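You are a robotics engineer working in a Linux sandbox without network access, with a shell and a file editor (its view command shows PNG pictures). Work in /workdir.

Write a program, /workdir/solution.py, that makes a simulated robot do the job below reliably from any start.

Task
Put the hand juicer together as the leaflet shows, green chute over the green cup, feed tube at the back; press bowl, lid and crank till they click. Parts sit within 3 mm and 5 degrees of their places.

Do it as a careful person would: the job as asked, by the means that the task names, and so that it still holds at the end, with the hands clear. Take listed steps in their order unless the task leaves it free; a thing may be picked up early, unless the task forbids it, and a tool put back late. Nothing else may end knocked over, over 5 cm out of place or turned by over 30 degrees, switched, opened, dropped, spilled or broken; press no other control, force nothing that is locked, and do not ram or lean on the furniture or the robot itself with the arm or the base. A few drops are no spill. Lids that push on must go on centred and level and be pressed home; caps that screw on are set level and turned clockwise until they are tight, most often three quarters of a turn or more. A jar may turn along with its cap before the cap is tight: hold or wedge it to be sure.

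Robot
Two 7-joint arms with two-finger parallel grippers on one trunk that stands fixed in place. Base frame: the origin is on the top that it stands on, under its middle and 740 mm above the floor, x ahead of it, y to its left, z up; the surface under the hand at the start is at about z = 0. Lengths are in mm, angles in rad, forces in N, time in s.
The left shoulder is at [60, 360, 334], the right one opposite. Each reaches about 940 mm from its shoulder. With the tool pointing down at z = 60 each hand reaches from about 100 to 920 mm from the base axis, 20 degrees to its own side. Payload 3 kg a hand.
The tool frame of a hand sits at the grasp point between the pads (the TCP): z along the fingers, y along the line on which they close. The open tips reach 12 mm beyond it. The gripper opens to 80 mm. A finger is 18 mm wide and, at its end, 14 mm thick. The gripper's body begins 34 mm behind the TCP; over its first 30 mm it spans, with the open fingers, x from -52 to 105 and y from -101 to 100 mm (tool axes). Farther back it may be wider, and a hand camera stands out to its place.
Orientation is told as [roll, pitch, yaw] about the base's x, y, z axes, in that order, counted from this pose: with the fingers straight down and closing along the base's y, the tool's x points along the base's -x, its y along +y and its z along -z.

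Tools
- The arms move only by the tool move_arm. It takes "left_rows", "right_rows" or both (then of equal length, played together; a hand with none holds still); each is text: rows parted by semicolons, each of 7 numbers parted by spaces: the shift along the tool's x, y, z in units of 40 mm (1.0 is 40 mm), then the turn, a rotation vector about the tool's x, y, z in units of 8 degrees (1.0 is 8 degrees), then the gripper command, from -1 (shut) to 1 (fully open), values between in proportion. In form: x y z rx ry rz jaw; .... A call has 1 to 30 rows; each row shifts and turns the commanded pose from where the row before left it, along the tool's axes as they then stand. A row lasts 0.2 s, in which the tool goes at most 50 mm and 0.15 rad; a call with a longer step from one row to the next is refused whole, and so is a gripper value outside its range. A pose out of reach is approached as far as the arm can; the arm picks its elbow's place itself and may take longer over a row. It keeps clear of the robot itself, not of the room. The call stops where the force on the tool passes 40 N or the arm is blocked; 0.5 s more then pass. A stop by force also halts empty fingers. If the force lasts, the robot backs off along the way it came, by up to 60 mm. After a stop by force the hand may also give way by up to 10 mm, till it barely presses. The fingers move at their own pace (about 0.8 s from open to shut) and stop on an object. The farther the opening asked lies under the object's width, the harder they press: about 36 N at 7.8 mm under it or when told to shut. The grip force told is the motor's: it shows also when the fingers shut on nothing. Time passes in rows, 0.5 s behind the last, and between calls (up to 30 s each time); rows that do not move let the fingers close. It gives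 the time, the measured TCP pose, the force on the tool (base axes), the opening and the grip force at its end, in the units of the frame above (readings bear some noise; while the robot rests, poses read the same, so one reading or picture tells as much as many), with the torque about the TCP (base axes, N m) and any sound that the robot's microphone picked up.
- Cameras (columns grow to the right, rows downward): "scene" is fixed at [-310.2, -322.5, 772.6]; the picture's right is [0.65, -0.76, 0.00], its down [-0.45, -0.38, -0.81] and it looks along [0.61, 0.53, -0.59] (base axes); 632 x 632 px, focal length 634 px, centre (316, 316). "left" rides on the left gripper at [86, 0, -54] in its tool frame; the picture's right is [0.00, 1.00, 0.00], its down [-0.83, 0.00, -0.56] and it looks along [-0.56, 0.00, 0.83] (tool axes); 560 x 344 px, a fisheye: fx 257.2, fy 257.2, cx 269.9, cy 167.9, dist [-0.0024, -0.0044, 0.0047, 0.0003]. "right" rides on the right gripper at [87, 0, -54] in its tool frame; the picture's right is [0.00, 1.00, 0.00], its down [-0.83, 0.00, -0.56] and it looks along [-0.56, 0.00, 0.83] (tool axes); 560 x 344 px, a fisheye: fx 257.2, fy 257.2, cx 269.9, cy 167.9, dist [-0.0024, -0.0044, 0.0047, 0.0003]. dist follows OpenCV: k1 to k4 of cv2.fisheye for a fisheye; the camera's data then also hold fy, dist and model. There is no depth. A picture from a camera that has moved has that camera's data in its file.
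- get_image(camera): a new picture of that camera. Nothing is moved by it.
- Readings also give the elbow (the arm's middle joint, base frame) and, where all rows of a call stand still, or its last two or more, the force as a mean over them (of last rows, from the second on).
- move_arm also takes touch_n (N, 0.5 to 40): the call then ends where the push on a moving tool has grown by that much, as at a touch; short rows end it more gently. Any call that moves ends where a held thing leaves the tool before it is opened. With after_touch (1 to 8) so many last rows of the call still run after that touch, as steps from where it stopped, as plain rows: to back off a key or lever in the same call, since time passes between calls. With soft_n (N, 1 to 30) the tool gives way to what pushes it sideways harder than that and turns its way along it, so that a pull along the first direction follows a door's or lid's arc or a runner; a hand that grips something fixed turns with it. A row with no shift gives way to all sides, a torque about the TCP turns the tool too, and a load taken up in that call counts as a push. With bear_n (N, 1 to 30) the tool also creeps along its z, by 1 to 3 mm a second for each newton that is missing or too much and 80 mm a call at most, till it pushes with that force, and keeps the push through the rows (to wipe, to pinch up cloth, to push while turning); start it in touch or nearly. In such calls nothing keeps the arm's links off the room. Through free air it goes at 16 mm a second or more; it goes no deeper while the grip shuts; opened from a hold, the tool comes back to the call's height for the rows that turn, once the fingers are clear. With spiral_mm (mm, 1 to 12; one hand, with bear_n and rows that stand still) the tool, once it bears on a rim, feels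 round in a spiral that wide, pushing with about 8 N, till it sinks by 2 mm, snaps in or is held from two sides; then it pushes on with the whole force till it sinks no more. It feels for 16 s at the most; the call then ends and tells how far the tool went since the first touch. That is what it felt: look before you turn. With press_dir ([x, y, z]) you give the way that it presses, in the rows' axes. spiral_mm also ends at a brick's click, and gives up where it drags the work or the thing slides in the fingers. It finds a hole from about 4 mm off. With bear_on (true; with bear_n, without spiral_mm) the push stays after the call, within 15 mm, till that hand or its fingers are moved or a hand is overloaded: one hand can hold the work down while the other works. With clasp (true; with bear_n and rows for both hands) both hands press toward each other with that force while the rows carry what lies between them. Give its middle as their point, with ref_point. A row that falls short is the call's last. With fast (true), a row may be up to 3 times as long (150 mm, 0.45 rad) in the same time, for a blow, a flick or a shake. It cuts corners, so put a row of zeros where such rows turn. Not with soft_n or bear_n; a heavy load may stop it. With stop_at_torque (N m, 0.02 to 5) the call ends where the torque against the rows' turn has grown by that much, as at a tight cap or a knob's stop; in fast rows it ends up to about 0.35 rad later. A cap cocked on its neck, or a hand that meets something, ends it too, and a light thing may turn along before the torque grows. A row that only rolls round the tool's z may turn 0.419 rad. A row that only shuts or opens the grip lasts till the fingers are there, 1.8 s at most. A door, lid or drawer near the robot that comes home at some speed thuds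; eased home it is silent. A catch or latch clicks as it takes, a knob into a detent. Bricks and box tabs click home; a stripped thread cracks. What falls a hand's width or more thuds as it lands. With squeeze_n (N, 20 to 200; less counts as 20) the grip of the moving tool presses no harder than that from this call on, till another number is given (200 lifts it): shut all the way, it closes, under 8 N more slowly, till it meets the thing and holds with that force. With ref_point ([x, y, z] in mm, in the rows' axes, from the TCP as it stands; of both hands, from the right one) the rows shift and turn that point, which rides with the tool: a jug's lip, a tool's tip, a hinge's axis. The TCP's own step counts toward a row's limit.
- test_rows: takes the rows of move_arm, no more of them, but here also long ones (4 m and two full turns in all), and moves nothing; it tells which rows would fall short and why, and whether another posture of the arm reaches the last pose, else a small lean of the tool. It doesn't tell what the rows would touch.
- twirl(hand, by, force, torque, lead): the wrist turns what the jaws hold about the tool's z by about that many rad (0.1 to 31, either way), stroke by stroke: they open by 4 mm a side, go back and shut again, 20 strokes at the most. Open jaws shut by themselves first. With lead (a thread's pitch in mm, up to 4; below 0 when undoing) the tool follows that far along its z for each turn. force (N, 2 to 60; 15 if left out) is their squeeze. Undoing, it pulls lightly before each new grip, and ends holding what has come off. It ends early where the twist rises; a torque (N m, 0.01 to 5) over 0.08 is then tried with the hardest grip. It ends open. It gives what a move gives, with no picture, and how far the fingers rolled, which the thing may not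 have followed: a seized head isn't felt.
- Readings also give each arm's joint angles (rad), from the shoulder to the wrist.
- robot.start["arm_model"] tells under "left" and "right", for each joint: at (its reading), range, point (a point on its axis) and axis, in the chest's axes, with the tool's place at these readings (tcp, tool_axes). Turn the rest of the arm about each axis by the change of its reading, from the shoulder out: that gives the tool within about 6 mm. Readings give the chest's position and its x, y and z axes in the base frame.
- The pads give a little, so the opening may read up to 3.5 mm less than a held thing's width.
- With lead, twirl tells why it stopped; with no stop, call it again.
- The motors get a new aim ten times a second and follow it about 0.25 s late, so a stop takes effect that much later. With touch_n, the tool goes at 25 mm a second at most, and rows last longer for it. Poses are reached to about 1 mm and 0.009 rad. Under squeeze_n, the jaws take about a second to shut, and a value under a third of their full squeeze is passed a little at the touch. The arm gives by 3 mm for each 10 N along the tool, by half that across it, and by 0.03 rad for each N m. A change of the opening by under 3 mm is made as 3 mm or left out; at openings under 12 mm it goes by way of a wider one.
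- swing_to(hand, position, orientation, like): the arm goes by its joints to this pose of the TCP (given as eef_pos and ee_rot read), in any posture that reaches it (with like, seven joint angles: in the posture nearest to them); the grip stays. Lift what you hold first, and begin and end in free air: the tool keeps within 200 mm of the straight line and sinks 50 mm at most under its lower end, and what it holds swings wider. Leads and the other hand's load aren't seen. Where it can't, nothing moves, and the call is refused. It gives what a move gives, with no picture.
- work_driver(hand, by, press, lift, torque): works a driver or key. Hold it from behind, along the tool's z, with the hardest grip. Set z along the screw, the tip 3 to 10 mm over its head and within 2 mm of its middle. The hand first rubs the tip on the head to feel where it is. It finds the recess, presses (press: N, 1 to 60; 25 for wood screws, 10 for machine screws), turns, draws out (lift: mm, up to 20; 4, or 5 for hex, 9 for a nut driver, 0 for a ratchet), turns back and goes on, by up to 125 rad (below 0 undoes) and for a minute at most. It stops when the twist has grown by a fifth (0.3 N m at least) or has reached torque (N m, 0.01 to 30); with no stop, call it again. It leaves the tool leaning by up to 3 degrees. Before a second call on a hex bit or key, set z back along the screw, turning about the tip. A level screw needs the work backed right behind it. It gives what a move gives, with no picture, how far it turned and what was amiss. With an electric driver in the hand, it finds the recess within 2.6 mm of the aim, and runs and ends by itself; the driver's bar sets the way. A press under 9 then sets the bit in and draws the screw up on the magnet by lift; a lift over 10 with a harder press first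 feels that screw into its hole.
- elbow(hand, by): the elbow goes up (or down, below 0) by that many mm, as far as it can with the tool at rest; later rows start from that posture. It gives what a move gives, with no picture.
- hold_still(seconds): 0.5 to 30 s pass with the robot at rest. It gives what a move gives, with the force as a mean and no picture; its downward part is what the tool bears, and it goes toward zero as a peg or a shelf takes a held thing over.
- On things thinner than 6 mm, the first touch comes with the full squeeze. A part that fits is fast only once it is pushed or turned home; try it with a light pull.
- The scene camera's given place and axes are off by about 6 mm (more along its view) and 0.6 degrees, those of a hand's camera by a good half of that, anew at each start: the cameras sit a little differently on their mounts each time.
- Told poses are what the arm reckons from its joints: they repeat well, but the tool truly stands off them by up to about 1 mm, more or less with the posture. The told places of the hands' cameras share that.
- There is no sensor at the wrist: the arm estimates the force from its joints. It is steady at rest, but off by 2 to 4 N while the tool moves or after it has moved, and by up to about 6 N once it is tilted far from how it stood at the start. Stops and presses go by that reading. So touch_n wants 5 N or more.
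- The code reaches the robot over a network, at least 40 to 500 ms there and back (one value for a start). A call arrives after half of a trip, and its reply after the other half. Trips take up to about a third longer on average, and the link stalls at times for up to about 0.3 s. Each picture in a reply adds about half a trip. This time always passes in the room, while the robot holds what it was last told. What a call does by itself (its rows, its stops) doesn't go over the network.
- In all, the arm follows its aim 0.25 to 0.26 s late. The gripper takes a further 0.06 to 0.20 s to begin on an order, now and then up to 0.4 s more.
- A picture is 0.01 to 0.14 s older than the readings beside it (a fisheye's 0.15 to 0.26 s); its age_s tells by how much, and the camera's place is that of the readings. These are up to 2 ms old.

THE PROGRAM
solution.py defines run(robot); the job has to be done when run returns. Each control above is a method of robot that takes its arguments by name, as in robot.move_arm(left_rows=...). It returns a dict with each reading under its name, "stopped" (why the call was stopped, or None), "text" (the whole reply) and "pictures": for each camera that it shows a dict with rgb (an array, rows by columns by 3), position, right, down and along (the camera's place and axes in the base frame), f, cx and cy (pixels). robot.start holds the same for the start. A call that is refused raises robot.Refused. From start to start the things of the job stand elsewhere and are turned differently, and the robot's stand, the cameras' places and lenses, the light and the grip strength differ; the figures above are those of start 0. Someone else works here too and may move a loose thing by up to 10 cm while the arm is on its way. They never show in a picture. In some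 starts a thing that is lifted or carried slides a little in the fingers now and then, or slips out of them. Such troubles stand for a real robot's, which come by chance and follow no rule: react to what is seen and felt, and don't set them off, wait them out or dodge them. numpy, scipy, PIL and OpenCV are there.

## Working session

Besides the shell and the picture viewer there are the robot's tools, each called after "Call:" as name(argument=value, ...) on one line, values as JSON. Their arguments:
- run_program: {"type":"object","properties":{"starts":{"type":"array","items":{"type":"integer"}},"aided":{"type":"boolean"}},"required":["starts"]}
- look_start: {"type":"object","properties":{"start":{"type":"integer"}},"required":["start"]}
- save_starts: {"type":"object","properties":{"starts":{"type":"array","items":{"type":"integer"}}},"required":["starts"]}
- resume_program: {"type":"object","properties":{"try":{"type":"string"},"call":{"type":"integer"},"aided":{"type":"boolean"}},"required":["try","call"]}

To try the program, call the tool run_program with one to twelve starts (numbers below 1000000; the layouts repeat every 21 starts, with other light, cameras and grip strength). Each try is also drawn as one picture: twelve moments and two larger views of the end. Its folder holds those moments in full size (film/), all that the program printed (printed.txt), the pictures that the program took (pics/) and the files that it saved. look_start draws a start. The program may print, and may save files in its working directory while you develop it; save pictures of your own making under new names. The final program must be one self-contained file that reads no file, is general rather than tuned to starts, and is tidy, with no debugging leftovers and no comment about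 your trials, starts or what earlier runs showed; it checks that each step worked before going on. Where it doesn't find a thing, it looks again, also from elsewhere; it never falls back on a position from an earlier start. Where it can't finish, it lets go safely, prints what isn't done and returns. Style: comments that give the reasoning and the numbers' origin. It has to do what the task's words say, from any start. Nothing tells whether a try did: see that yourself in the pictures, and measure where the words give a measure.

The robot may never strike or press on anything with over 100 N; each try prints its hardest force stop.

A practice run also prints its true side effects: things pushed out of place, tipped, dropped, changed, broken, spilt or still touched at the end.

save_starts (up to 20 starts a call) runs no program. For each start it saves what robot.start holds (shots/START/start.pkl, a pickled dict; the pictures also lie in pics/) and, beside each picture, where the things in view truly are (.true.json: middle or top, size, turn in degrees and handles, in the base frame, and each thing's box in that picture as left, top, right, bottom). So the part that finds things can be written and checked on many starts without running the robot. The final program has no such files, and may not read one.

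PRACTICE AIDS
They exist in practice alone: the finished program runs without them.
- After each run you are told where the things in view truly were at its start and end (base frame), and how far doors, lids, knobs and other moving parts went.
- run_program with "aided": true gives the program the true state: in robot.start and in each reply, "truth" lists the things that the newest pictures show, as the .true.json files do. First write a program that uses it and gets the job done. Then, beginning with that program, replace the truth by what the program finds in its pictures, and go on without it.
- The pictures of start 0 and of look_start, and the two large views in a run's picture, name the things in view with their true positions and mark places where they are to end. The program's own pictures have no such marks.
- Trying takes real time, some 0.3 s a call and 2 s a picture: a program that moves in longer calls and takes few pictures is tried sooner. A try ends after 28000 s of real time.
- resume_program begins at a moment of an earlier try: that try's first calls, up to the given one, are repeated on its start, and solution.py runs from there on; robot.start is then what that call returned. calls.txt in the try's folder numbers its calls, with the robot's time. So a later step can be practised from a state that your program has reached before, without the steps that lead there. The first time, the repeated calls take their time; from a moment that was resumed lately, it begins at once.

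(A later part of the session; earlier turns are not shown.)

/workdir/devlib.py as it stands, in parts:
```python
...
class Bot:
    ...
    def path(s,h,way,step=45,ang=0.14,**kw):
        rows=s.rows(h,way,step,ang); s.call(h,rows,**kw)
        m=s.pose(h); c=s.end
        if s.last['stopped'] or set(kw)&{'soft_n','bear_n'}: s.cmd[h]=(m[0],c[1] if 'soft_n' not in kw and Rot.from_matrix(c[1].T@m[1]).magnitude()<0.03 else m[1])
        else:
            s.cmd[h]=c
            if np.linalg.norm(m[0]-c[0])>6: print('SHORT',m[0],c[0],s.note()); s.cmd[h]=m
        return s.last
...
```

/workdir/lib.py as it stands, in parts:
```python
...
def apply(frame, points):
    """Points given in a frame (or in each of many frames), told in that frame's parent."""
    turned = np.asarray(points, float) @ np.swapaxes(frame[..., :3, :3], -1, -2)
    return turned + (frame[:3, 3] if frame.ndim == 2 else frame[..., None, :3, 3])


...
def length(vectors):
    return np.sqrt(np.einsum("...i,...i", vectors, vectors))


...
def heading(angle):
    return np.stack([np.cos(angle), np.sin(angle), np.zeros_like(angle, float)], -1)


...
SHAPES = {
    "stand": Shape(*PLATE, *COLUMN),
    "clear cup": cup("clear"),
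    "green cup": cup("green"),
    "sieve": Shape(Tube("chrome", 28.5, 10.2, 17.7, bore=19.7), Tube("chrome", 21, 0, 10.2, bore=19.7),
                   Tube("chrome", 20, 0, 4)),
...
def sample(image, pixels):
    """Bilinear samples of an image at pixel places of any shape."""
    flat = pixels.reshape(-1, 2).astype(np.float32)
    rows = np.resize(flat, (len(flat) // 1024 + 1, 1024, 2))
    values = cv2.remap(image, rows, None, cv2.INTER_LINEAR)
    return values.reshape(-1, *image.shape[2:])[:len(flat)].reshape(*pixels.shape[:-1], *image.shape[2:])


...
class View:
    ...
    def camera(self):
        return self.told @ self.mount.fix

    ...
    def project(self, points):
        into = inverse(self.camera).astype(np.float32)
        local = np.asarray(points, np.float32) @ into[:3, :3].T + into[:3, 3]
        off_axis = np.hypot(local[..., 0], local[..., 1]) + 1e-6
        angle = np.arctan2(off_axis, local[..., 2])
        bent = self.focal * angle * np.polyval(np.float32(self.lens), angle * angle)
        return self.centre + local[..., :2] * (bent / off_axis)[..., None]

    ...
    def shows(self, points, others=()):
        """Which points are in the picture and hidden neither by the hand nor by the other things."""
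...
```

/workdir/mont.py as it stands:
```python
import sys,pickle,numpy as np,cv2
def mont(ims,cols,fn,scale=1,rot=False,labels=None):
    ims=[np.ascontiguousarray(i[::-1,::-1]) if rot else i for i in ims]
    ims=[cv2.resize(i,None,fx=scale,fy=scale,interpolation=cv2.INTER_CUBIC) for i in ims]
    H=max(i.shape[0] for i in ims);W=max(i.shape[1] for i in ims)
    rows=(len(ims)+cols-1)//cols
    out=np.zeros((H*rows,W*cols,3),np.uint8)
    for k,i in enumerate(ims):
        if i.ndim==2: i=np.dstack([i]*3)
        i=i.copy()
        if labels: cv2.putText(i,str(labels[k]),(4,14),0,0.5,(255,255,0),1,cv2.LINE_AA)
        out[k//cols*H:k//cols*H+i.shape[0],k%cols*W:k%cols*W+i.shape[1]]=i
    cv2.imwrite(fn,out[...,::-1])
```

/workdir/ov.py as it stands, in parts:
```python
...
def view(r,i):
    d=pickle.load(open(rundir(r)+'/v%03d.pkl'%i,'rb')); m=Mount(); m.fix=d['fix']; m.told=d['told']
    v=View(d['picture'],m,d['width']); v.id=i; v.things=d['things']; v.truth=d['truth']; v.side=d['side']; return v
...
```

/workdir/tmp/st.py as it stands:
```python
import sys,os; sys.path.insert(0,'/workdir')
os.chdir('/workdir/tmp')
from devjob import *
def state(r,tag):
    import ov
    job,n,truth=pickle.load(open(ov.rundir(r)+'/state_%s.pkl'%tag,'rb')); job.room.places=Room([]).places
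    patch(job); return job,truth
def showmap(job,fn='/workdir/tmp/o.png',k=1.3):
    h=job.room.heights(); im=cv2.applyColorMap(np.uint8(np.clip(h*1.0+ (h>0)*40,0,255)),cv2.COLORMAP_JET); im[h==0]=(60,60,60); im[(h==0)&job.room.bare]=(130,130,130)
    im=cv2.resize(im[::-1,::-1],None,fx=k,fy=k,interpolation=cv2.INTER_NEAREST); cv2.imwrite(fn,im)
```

```bash
cd /workdir; python3 sm.py 30:87 30:89 30:92 | cut -c1-3800
```

```text
030_start87: <#31 80.0   swung> found crank 148 -74 6 err -4.9 -0.1 -0.7 | clear#82 | clear c#82 R 0.0/0.0 <#97 35.9 stopped (right hand): the held thing left the tool; the commanded pose is now the measured one thud swung> !!the clear cup has slipped out {refind clear cup [20, 21] True 278 22 35 tilt 1.7 err -57.2 125.4 5.4 m0.34/0.39 4s} | clear c#108 L2relay 0.1/0.0 m0.13(v22) {refind clear cup [22] True 185 45 41 tilt 1.5 err -151.2 154.3 16.1 m0.41/0.60 2s} !!the clear cup has moved | clear c#120 L2relay 0.3/0.0 m0.15(v23) {refind clear cup [23] True 151 46 46 tilt 3.1 err -157.7 153.3 -6.0 m0.44/0.74 2s} !!the clear cup lies otherwise than it seemed | clear c#134 L2relay 0.5/0.0 m0.33(v25) !!the grip on the clear cup failed | clear c#154 L2relay 0.6/0.0 m0.08(v26) {refind clear cup [26] True 65 61 56 tilt 2.8 err -235.3 167.8 6.0 m0.42/0.55 2s} !!the clear cup has moved | clear c#168 {no plan} !!there is no way to take the clear cup {REFUSED #178 swing_to 9 -17 260 } <#179 79.8   ['left hand out of reach,']> {refind clear cup [27, 28] True 103 -83 24 tilt 1.7 err -228.0 38.5 -4.9 m0.30/0.38 3s} | clear c#185 {no plan} [crank to 175 -63 0]L4relay 0.5/0.3 SLID[31](0.50>0.59 #2) SLID[32](0.47>0.55 #2) m0.04(v34) {refind crank [34] True 161 -65 11 tilt 1.8 err -0.8 1.5 -1.5 m0.52/0.69 2s} !!the crank has moved | clear c#233 L2relay 0.4/0.0 m0.07(v35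) {refind clear cup [35] True 161 11 34 tilt 1.3 err -152.7 142.5 14.9 m0.30/0.45 3s} !!the clear cup has moved {end t489 real 833 swings 70}
030_start89: | clear#82 | clear c#82 R 0.0/0.0 m0.32(v18) {refind clear cup [18] True 361 -99 -0 tilt 0.0 err 0.0 -0.4 -0.4 m0.33/0.44 1s} m0.33(v18) {refind clear cup [18] True 361 -99 -0 tilt 0.0 err -0.0 -0.5 -0.3 m0.33/0.45 1s} !!the clear cup isn't where it was {refind clear cup [19, 20] False 1s} {refind clear cup [37, 38] True 498 -72 24 tilt 1.5 err 162.6 24.0 -0.3 m0.35/0.40 16s} | clear c#179 L2relay 0.1/0.0 m0.11(v39) {refind clear cup [39] True 572 -23 27 tilt 1.7 err 216.0 50.4 -1.4 m0.36/0.57 3s} !!the clear cup has moved | clear c#192 {no plan} !!there is no way to take the clear cup {refind clear cup [40, 41] True 366 -10 52 tilt 2.8 err -4.1 87.9 2.1 m0.57/0.67 7s} | clear c#200 L2relay 0.3/0.0 m0.24(v42) !!the clear cup lies otherwise than it seemed | clear c#214 L2relay 0.4/0.0 m0.23(v43) m0.17(v44) {refind clear cup [44] True 359 0 44 tilt 3.0 err -3.5 97.5 -7.5 m0.55/0.88 2s} !!the grip on the clear cup failed | clear c#234 L2relay 0.3/0.0 m0.27(v45) {refind clear cup [45] True 344 3 53 tilt 3.0 err -14.9 100.0 1.2 m0.46/0.90 2s} !!the clear cup lies otherwise than it seemed | clear c#248 L2relay 0.2/0.0 m0.26(v47) {refind clear cup [47] True 300 7 44 tilt 1.6 err -34.9 106.6 16.8 m0.44/0.56 2s} m0.24(v47) !!the clear cup lies otherwise than it seemed | clear c#265 {no plan} [auger to 333 -149 0]R 0.3/0.3 mclea0.10(v48) !!the clear cup isn't where it was {end t459 real 768 swings 69}
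030_start92: <#32 80.0   swung> | clear#83 | clear c#83 R 0.0/0.0 | green c#111 R 0.0/0.0 !!the grip on the green cup failed | green c#125 R 0.0/0.0 m0.02(v25) {refind green cup [25] True 404 -80 -1 tilt 0.0 err -1.4 1.6 -1.4 m0.37/0.68 0s} !!the green cup has moved | green c#133 R 0.0/0.0 {DROPPING green cup} !!dropped on purpose {refind green cup [28, 29] True 388 -87 21 tilt 1.3 err -0.9 -1.4 -1.7 m0.56/0.70 3s} | green c#164 R2relay 0.1/0.0 SLID[32](0.62>0.76 #1) SLID[33](0.64>0.80 #1) | sieve#212 L 0.3/0.3 | ring#239 R 0.0/0.0 m0.34(v42) | bowl#268 L 0.0/0.0 snap | cage#317 R 0.0/0.0 {REFUSED #321 swing_to 340 353 145 } | straine#341 R 0.6/0.6 | auger#368 L 0.0/0.0 m0.32(v60) m0.33(v61) {DROPPING auger} !!dropped on purpose {refind auger [62, 63] False 5s} <#406 80.0   swung> {refind auger [80, 81] True 563 16 19 tilt 1.6 err 329.4 -91.8 -0.1 m0.19/0.29 17s} | auger#481 {no plan} !!there is no way to take the auger {refind auger [82, 83] False 5s} {refind auger [100, 101] True 575 -33 32 tilt 1.6 err 336.7 -139.5 13.4 m0.18/0.28 14s} | auger#570 {no plan} !!there is no way to take the auger {refind auger [102, 103] False 5s} <#608 80.0   swung> {refind auger [120, 121] True 576 -30 33 tilt 1.6 err 337.2 -137.2 14.3 m0.18/0.29 14s} | auger#659 {no plan} !!there is no way to take the auger {refind auger [122, 123] False 5s} <#697 80.0   swung> {refind auger [140, 141] True 561 15 19 tilt 1.6 err 333.1 -93.2 0.1 m0.19/0.30 13s} | auger#748 {no plan} !!there is no way to take the auger {refind auger [142, 143] False 4s} <#786 80.0   swung> {refind auger [160, 161] True 558 -34 34 tilt 1.9 err 332.9 -140.1 0.0 m0.20/0.30 16s} | auger#837 {no plan} !!there is no way to take the auger {refind auger [162, 163] False 5s} {refind auger [180, 181] True 560 -34 19 tilt 1.6 err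 332.3 -141.9 0.3 m0.20/0.31 13s} | auger#926 {no plan} !!there is no way to take the auger {refind auger [182, 183] False 4s} <#964 80.0   swung> {refind auger [200, 201] True 560 -34 28 tilt 1.6 err 331.1 -141.9 9.3 m0.21/0.33 13s} | auger#1015 {no plan} !!there is no way to take the auger {end t1477 real 1699 swings 182}
```

```bash
cd /workdir; python3 sm.py 30:85 30:86 30:93 | cut -c1-3600; python3 - <<'E'
import ov,cv2
from mont import mont
ims=[ov.view(r,i).rgb for r,i in (('30:87',20),('30:87',21),('30:89',18),('30:89',19),('30:92',62),('30:92',63))]
mont([cv2.resize(i,None,fx=1.25,fy=1.25,interpolation=cv2.INTER_CUBIC) for i in ims],2,'/workdir/tmp/o.png',1,labels=list('abcdef'))
E
```

```text
030_start85: | clear#83 [crank to 183 -9 0]R1relay 0.2/0.1 m0.08(v23) {refind crank [23] True 171 -2 12 tilt 1.8 err 1.6 -0.2 2.7 m0.46/0.62 2s} !!the crank has moved | clear#142 [crank to 355 -139 0]R1relay 0.5/0.1 hand[26]0.46 | clear c#194 R 0.3/0.3 {DROPPING clear cup} !!dropped on purpose {refind clear cup [32, 33] True 289 64 25 tilt 1.5 err -23.1 135.3 -0.0 m0.46/0.55 5s} | clear c#232 {no plan} !!there is no way to take the clear cup {refind clear cup [34, 35] True 299 -68 24 tilt 1.5 err 1.5 0.6 -1.0 m0.50/0.61 6s} | clear c#245 L2relay 0.3/0.3 | green c#294 R 0.3/0.3 | sieve#320 R 0.6/0.6 m0.34(v48) | ring#351 R 0.0/0.0 SLID[54](0.38>0.48 #3) hand[55]0.43 | bowl#378 R 0.0/0.0 snap | cage#423 R 0.3/0.3 {DROPPING cage} <#447 4.0 stopped in row 6 (right hand): the arm was blocked (forearm on something outside)  ['the right forearm leant on something, up to 29 N']> <#448 79.9   ['the right forearm leant on something, up to 16 N']> <#449 79.9   ['the right forearm leant on something, up to 8 N']> <#450 0.0   ['the right forearm leant on something, up to 16 N']> !!dropped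 on purpose {REFUSED #464 swing_to 294 306 239 } {REFUSED #466 swing_to 292 288 260 } <#467 79.9   ['right hand out of reach,']> {REFUSED #471 swing_to 300 318 249 } <#472 79.9   ['right hand out of reach,']> {REFUSED #473 swing_to 156 321 260 } <#474 79.9   ['right hand out of reach,']> {refind cage [66, 67] True 239 364 -0 tilt 0.0 err 0.4 1.3 -0.1 m0.39/0.63 5s} | cage#476 t t R 0.3/0.3 {REFUSED #485 swing_to 294 323 213 } {REFUSED #487 swing_to 293 329 202 } {REFUSED #489 swing_to 292 336 190 } {REFUSED #491 swing_to 289 340 181 } {REFUSED #493 swing_to 286 345 170 } {REFUSED #495 swing_to 283 348 163 } | straine#526 R 0.0/0.0 | auger#552 R 0.0/0.0 m0.35(v77) | washer#578 R 0.0/0.0 {DROPPING washer} !!dropped on purpose {refind washer [84, 85] True 426 -26 0 tilt 0.3 err 1.0 0.4 0.6 m0.44/0.81 2s} | washer#606 {no plan} !!there is no way to take the washer {refind washer [86, 87] True 426 -25 0 tilt 0.0 err 1.4 1.2 0.3 m0.40/0.81 2s} | washer#614 R 0.0/0.0 m0.35(v88) m0.33(v89) | lid#643 R 0.0/0.0 {REFUSED #648 swing_to 30 179 181 } snap | pusher#685 R 0.3/0.3 | crank#711 R 0.3/0.0 snap {end t1004 real 1530 swings 155}
030_start86: | clear#83 | clear c#83 R 0.3/0.3 | green c#108 R 0.3/0.3 | sieve#134 R 0.0/0.0 {DROPPING sieve} !!dropped on purpose {refind sieve [30, 31] True 364 -208 0 tilt 0.0 err 1.0 -1.2 -0.1 m0.63/0.79 4s} | sieve#164 R 0.3/0.3 | ring#190 R 0.0/0.0 {DROPPING ring} !!dropped on purpose {refind ring [39, 40] True 493 102 19 tilt 0.3 err 0.4 -1.7 -0.0 m0.62/0.82 2s} | ring#219 R 0.3/0.0 | bowl#245 R 0.0/0.0 <#259 0.0 stopped in row 3 (right hand): the held thing left the tool  []> !!the bowl has slipped out {refind bowl [48, 49] True 511 309 -0 tilt 0.0 err -1.0 0.8 -0.1 y-0.5 m0.41/0.54 5s} | bowl#276 L 0.0/0.0 snap | cage#312 R 0.0/0.0 | straine#345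 R 0.3/0.3 | auger#383 R 0.6/0.6 | washer#406 L 0.0/0.0 SLID[71](0.25>0.57 #5) !!the washer doesn't go down into its place L 0.3/0.3 | washer#524 L 0.0/0.0 | lid#547 R 0.0/0.0 {DROPPING lid} <#567 36.6   ['right hand out of reach,']> !!dropped on purpose {REFUSED #580 swing_to 275 304 260 } <#581 79.9   ['right hand out of reach,']> {refind lid [92, 93] True 397 305 1 tilt 0.0 err 1.1 -0.7 0.2 y-1.2 m0.50/0.64 5s} | lid#583 R 0.0/0.0 snap | pusher#624 R 0.0/0.0 m0.16(v101) {refind pusher [101] False 0s} !!the pusher isn't where it was {refind pusher [102, 103] True 404 -187 0 tilt 0.0 err -0.2 -0.7 1.0 m0.56/0.69 1s} | pusher#645 R 0.0/0.0 | crank#674 R3relay 0.3/0.0 snap {end t1099 real 1433 swings 123}
030_start93: | clear#82 | clear c#82 R 0.3/0.3 | green c#107 R 0.0/0.0 | sieve#133 t*5 L 0.6/0.6 {REFUSED #160 swing_to 141 -254 127 } m0.27(v29) {DROPPING sieve} <#171 56.2 stopped in row 7 (left hand): FORCE 40 N   []> !!dropped on purpose {REFUSED #186 swing_to 58 -221 260 } <#187 79.9   ['left hand out of reach,']> {REFUSED #192 swing_to 196 -205 260 } <#193 79.9   ['left hand out of reach,']> {refind sieve [30, 31] True 150 -227 -0 tilt 0.0 err -3.7 -2.2 -0.6 m0.60/0.81 3s} | sieve#195 L 0.3/0.3 {REFUSED #201 swing_to 185 -242 148 } HERR[-4.0, 2.5, 1.5] HERR[-4.1, 2.6, 1.5] | ring#227 L 0.0/0.0 sits[40]0.22 !!NOT SITTING !!the ring doesn't seem to sit in its place | ring#254 R 0.0/0.0 SLID[43](0.20>0.57 #1) | bowl#283 R 0.0/0.0 {DROPPING bowl} !!dropped on purpose {REFUSED #311 swing_to 263 259 260 } <#312 79.9   ['right hand out of reach,']> {refind bowl [47, 48] True 443 283 0 tilt 0.0 err 0.1 -1.7 0.4 y0.0 m0.46/0.61 4s} | bowl#314 R 0.0/0.0 snap | cage#351 R 0.0/0.0 | straine#377 R 0.0/0.0 | auger#405 R 0.6/0.6 {DROPPING auger} !!dropped on purpose {refind auger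 [65, 66] True 93 -102 19 tilt 1.6 err 1.6 -1.5 0.4 m0.28/0.49 5s} | auger#434 L1relay 0.4/0.0 m0.26(v67) m0.28(v68) HERR[-6.5, 10.7, 3.9] | washer#485 {no plan} [crank to 405 295 0]R2relay 0.1/0.0 !!the crank lies otherwise than it seemed | washer#498 L 0.0/0.0 !!the hand didn't get down to the washer | washer#516 R 0.6/0.6 m0.31(v76) | lid#549 R 0.3/0.3 m0.29(v80) m0.30(v81) snap | pusher#591 R 0.0/0.0 <#607 34.8   swung> | crank#619 {no plan} !!there is no way to take the crank <#621 79.9   swung> {refind crank [91, 92] True 424 -18 17 tilt 1.6 err 1.1 -0.1 0.9 m0.51/0.67 5s} | crank#629 R2relay 0.2/0.0 !!the crank lies otherwise than it seemed | crank#643 R2relay 0.2/0.0 !!the crank lies otherwise than it seemed | crank#658 {no plan} !!there is no way to take the crank {refind crank [97, 98] True 424 -18 16 tilt 1.6 err 1.0 -0.1 0.1 m0.50/0.67 6s} | crank#667 R2relay 0.2/0.0 snap {end t968 real 1363 swings 160}
```

View /workdir/tmp/o.png

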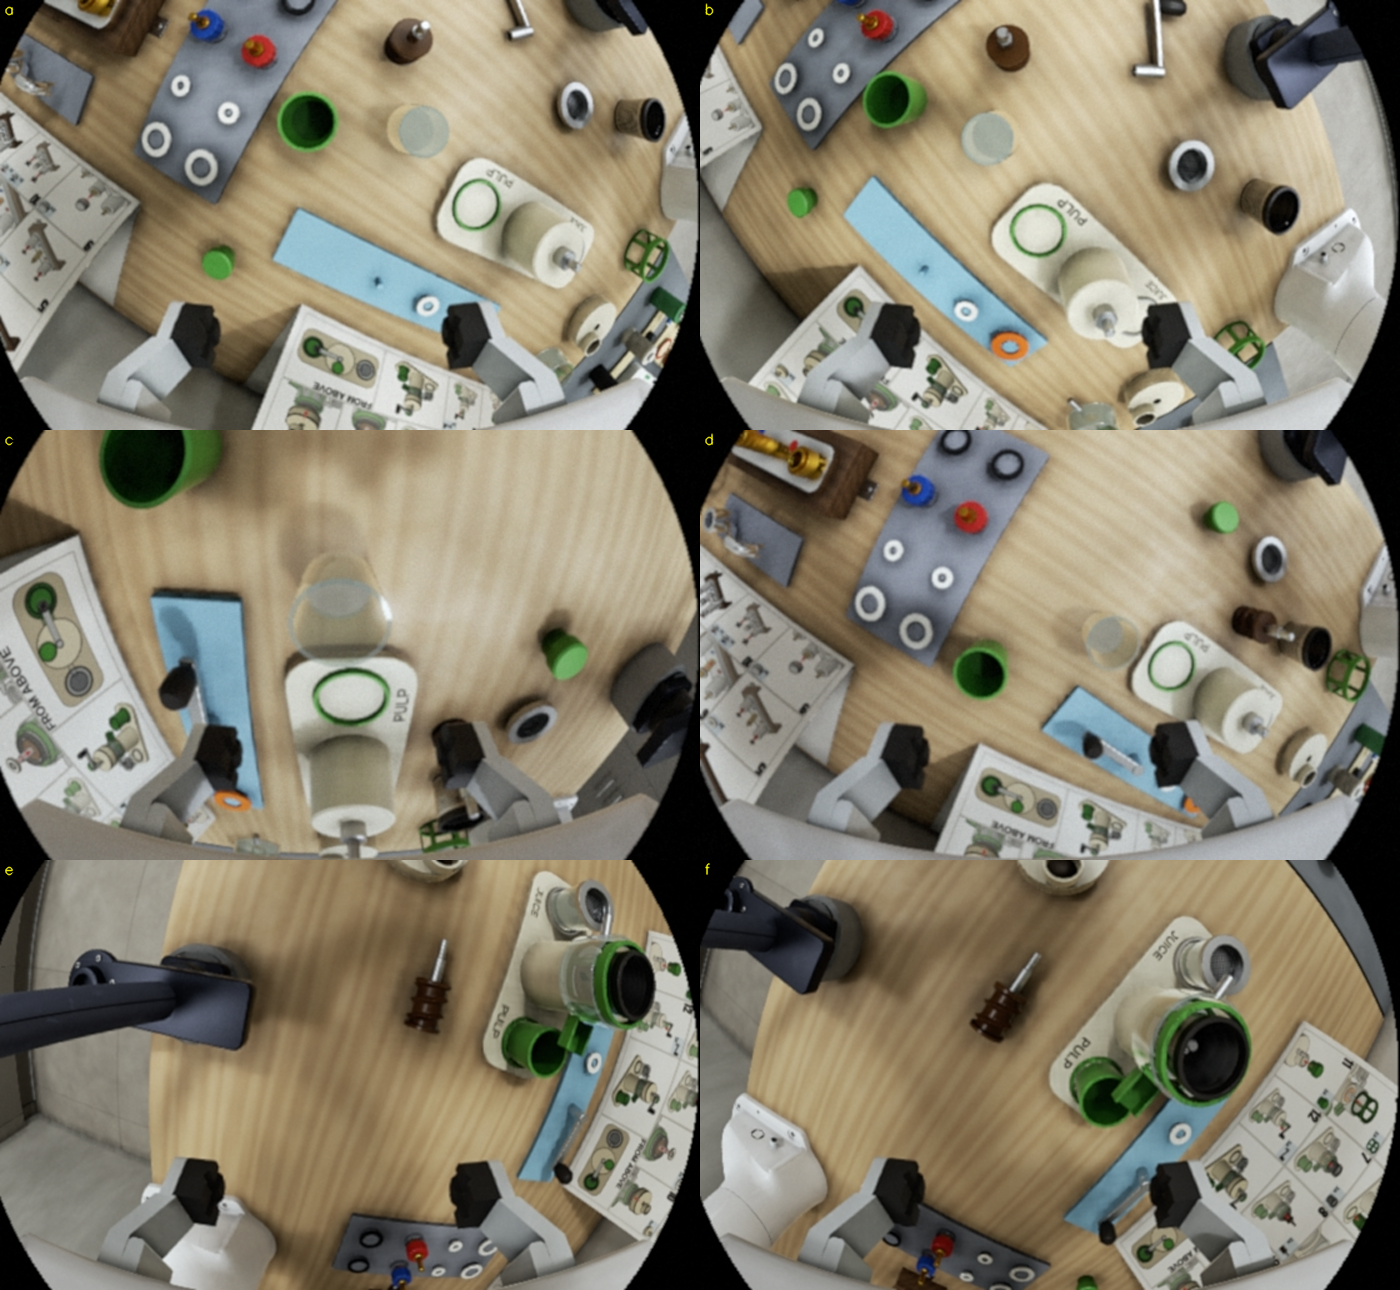

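```bash
cd /workdir; ls runs | tr '\n' ' '; cat > tmp/t22.py <<'E'
from st import *
import ov,glob,re
rows=[]
for d in sorted(glob.glob('/workdir/runs/02[5-9]_*')+glob.glob('/workdir/runs/03*')):
    if not os.path.exists(d+'/v018.pkl'): continue
    r='%d:%s'%(int(d[14:17]),d.split('start')[1])
    out=[]
    for i in (8,10,12,14,2,4,6):
        v=ov.view(r,i); t=ov.view(r,18).things
        if 'clear cup' not in t: break
        f=t['clear cup']; e=v.camera[:3,3]
        if length(e-f[:3,3])>520: continue
        base=apply(f,np.vstack([heading(np.arange(8)*.8)*k+(0,0,3) for k in (6,14)]))
        mid=apply(f,np.vstack([heading(np.arange(8)*.8)*k+(0,0,35) for k in (6,14)]))
        ring=apply(f,heading(np.arange(30)*.21)*75)
        if not v.shows(base,[(SHAPES[n],g) for n,g in t.items() if n!='clear cup']).all(): continue
        T=[np.median(sample(v.tones,v.project(p)),0) for p in (base,mid,ring)]
        out.append((length(e-f[:3,3]),T))
    if out:
        T=min(out,key=lambda a:a[0])[1]; rows.append(np.ravel(T)); 
R=np.array(rows); np.set_printoptions(precision=2,suppress=True,linewidth=150)
print(len(R)); print(np.percentile(R,[0,10,50,90,100],axis=0)); print(np.percentile(R[:,:6]-np.tile(R[:,6:],2),[0,10,50,90,100],axis=0))
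E
cd tmp; python3 t22.py; cd ..; python3 - <<'E'
import ov,cv2
from mont import mont
ims=[ov.view('30:93',68).rgb[60:300,130:430],ov.view('30:93',69).rgb[100:340,130:430],ov.view('30:93',70).rgb[60:300,130:430],ov.view('30:85',37).rgb[60:300,130:430]]
mont([cv2.resize(i,None,fx=2,fy=2,interpolation=cv2.INTER_CUBIC) for i in ims],2,'/workdir/tmp/o.png',1,labels=list('abcd'))
E
```

```text
003_start5 004_start3 005_start5 006_start5 007_start5 008_start11 009_start11 010_start11 011_start11 012_start0 012_start6 013_start1 013_start10 013_start12 013_start13 013_start14 013_start17 013_start2 013_start3 013_start4 013_start9 014_start2 015_start5 016_start5 017_start5 018_start5 019_start0 019_start6 019_start9 020_start6 021_start9 022_start6 023_start6 024_start27 024_start43 025_start43 026_start44 026_start45 026_start52 026_start64 027_start46 027_start49 027_start50 027_start53 027_start54 027_start55 027_start56 027_start57 027_start58 027_start59 027_start60 027_start61 028_start0 029_start71 029_start76 029_start83 030_start85 030_start86 030_start87 030_start89 030_start92 030_start93 24
[[ 4.71 -0.07 -0.25  4.71 -0.06 -0.25  4.72 -0.   -0.37]
 [ 4.79 -0.01 -0.19  4.77 -0.01 -0.2   4.84  0.05 -0.36]
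 [ 4.95  0.04 -0.16  4.95  0.04 -0.16  5.09  0.11 -0.26]
 [ 5.12  0.08 -0.08  5.12  0.08 -0.09  5.3   0.19 -0.17]
 [ 5.14  0.09 -0.06  5.16  0.09 -0.07  5.35  0.22 -0.13]]
[[-0.24 -0.13  0.   -0.28 -0.13  0.03]
 [-0.23 -0.13  0.05 -0.23 -0.12  0.06]
 [-0.14 -0.07  0.1  -0.14 -0.07  0.09]
 [-0.04 -0.04  0.18 -0.02 -0.05  0.18]
 [ 0.07 -0.03  0.19  0.05 -0.04  0.19]]
```

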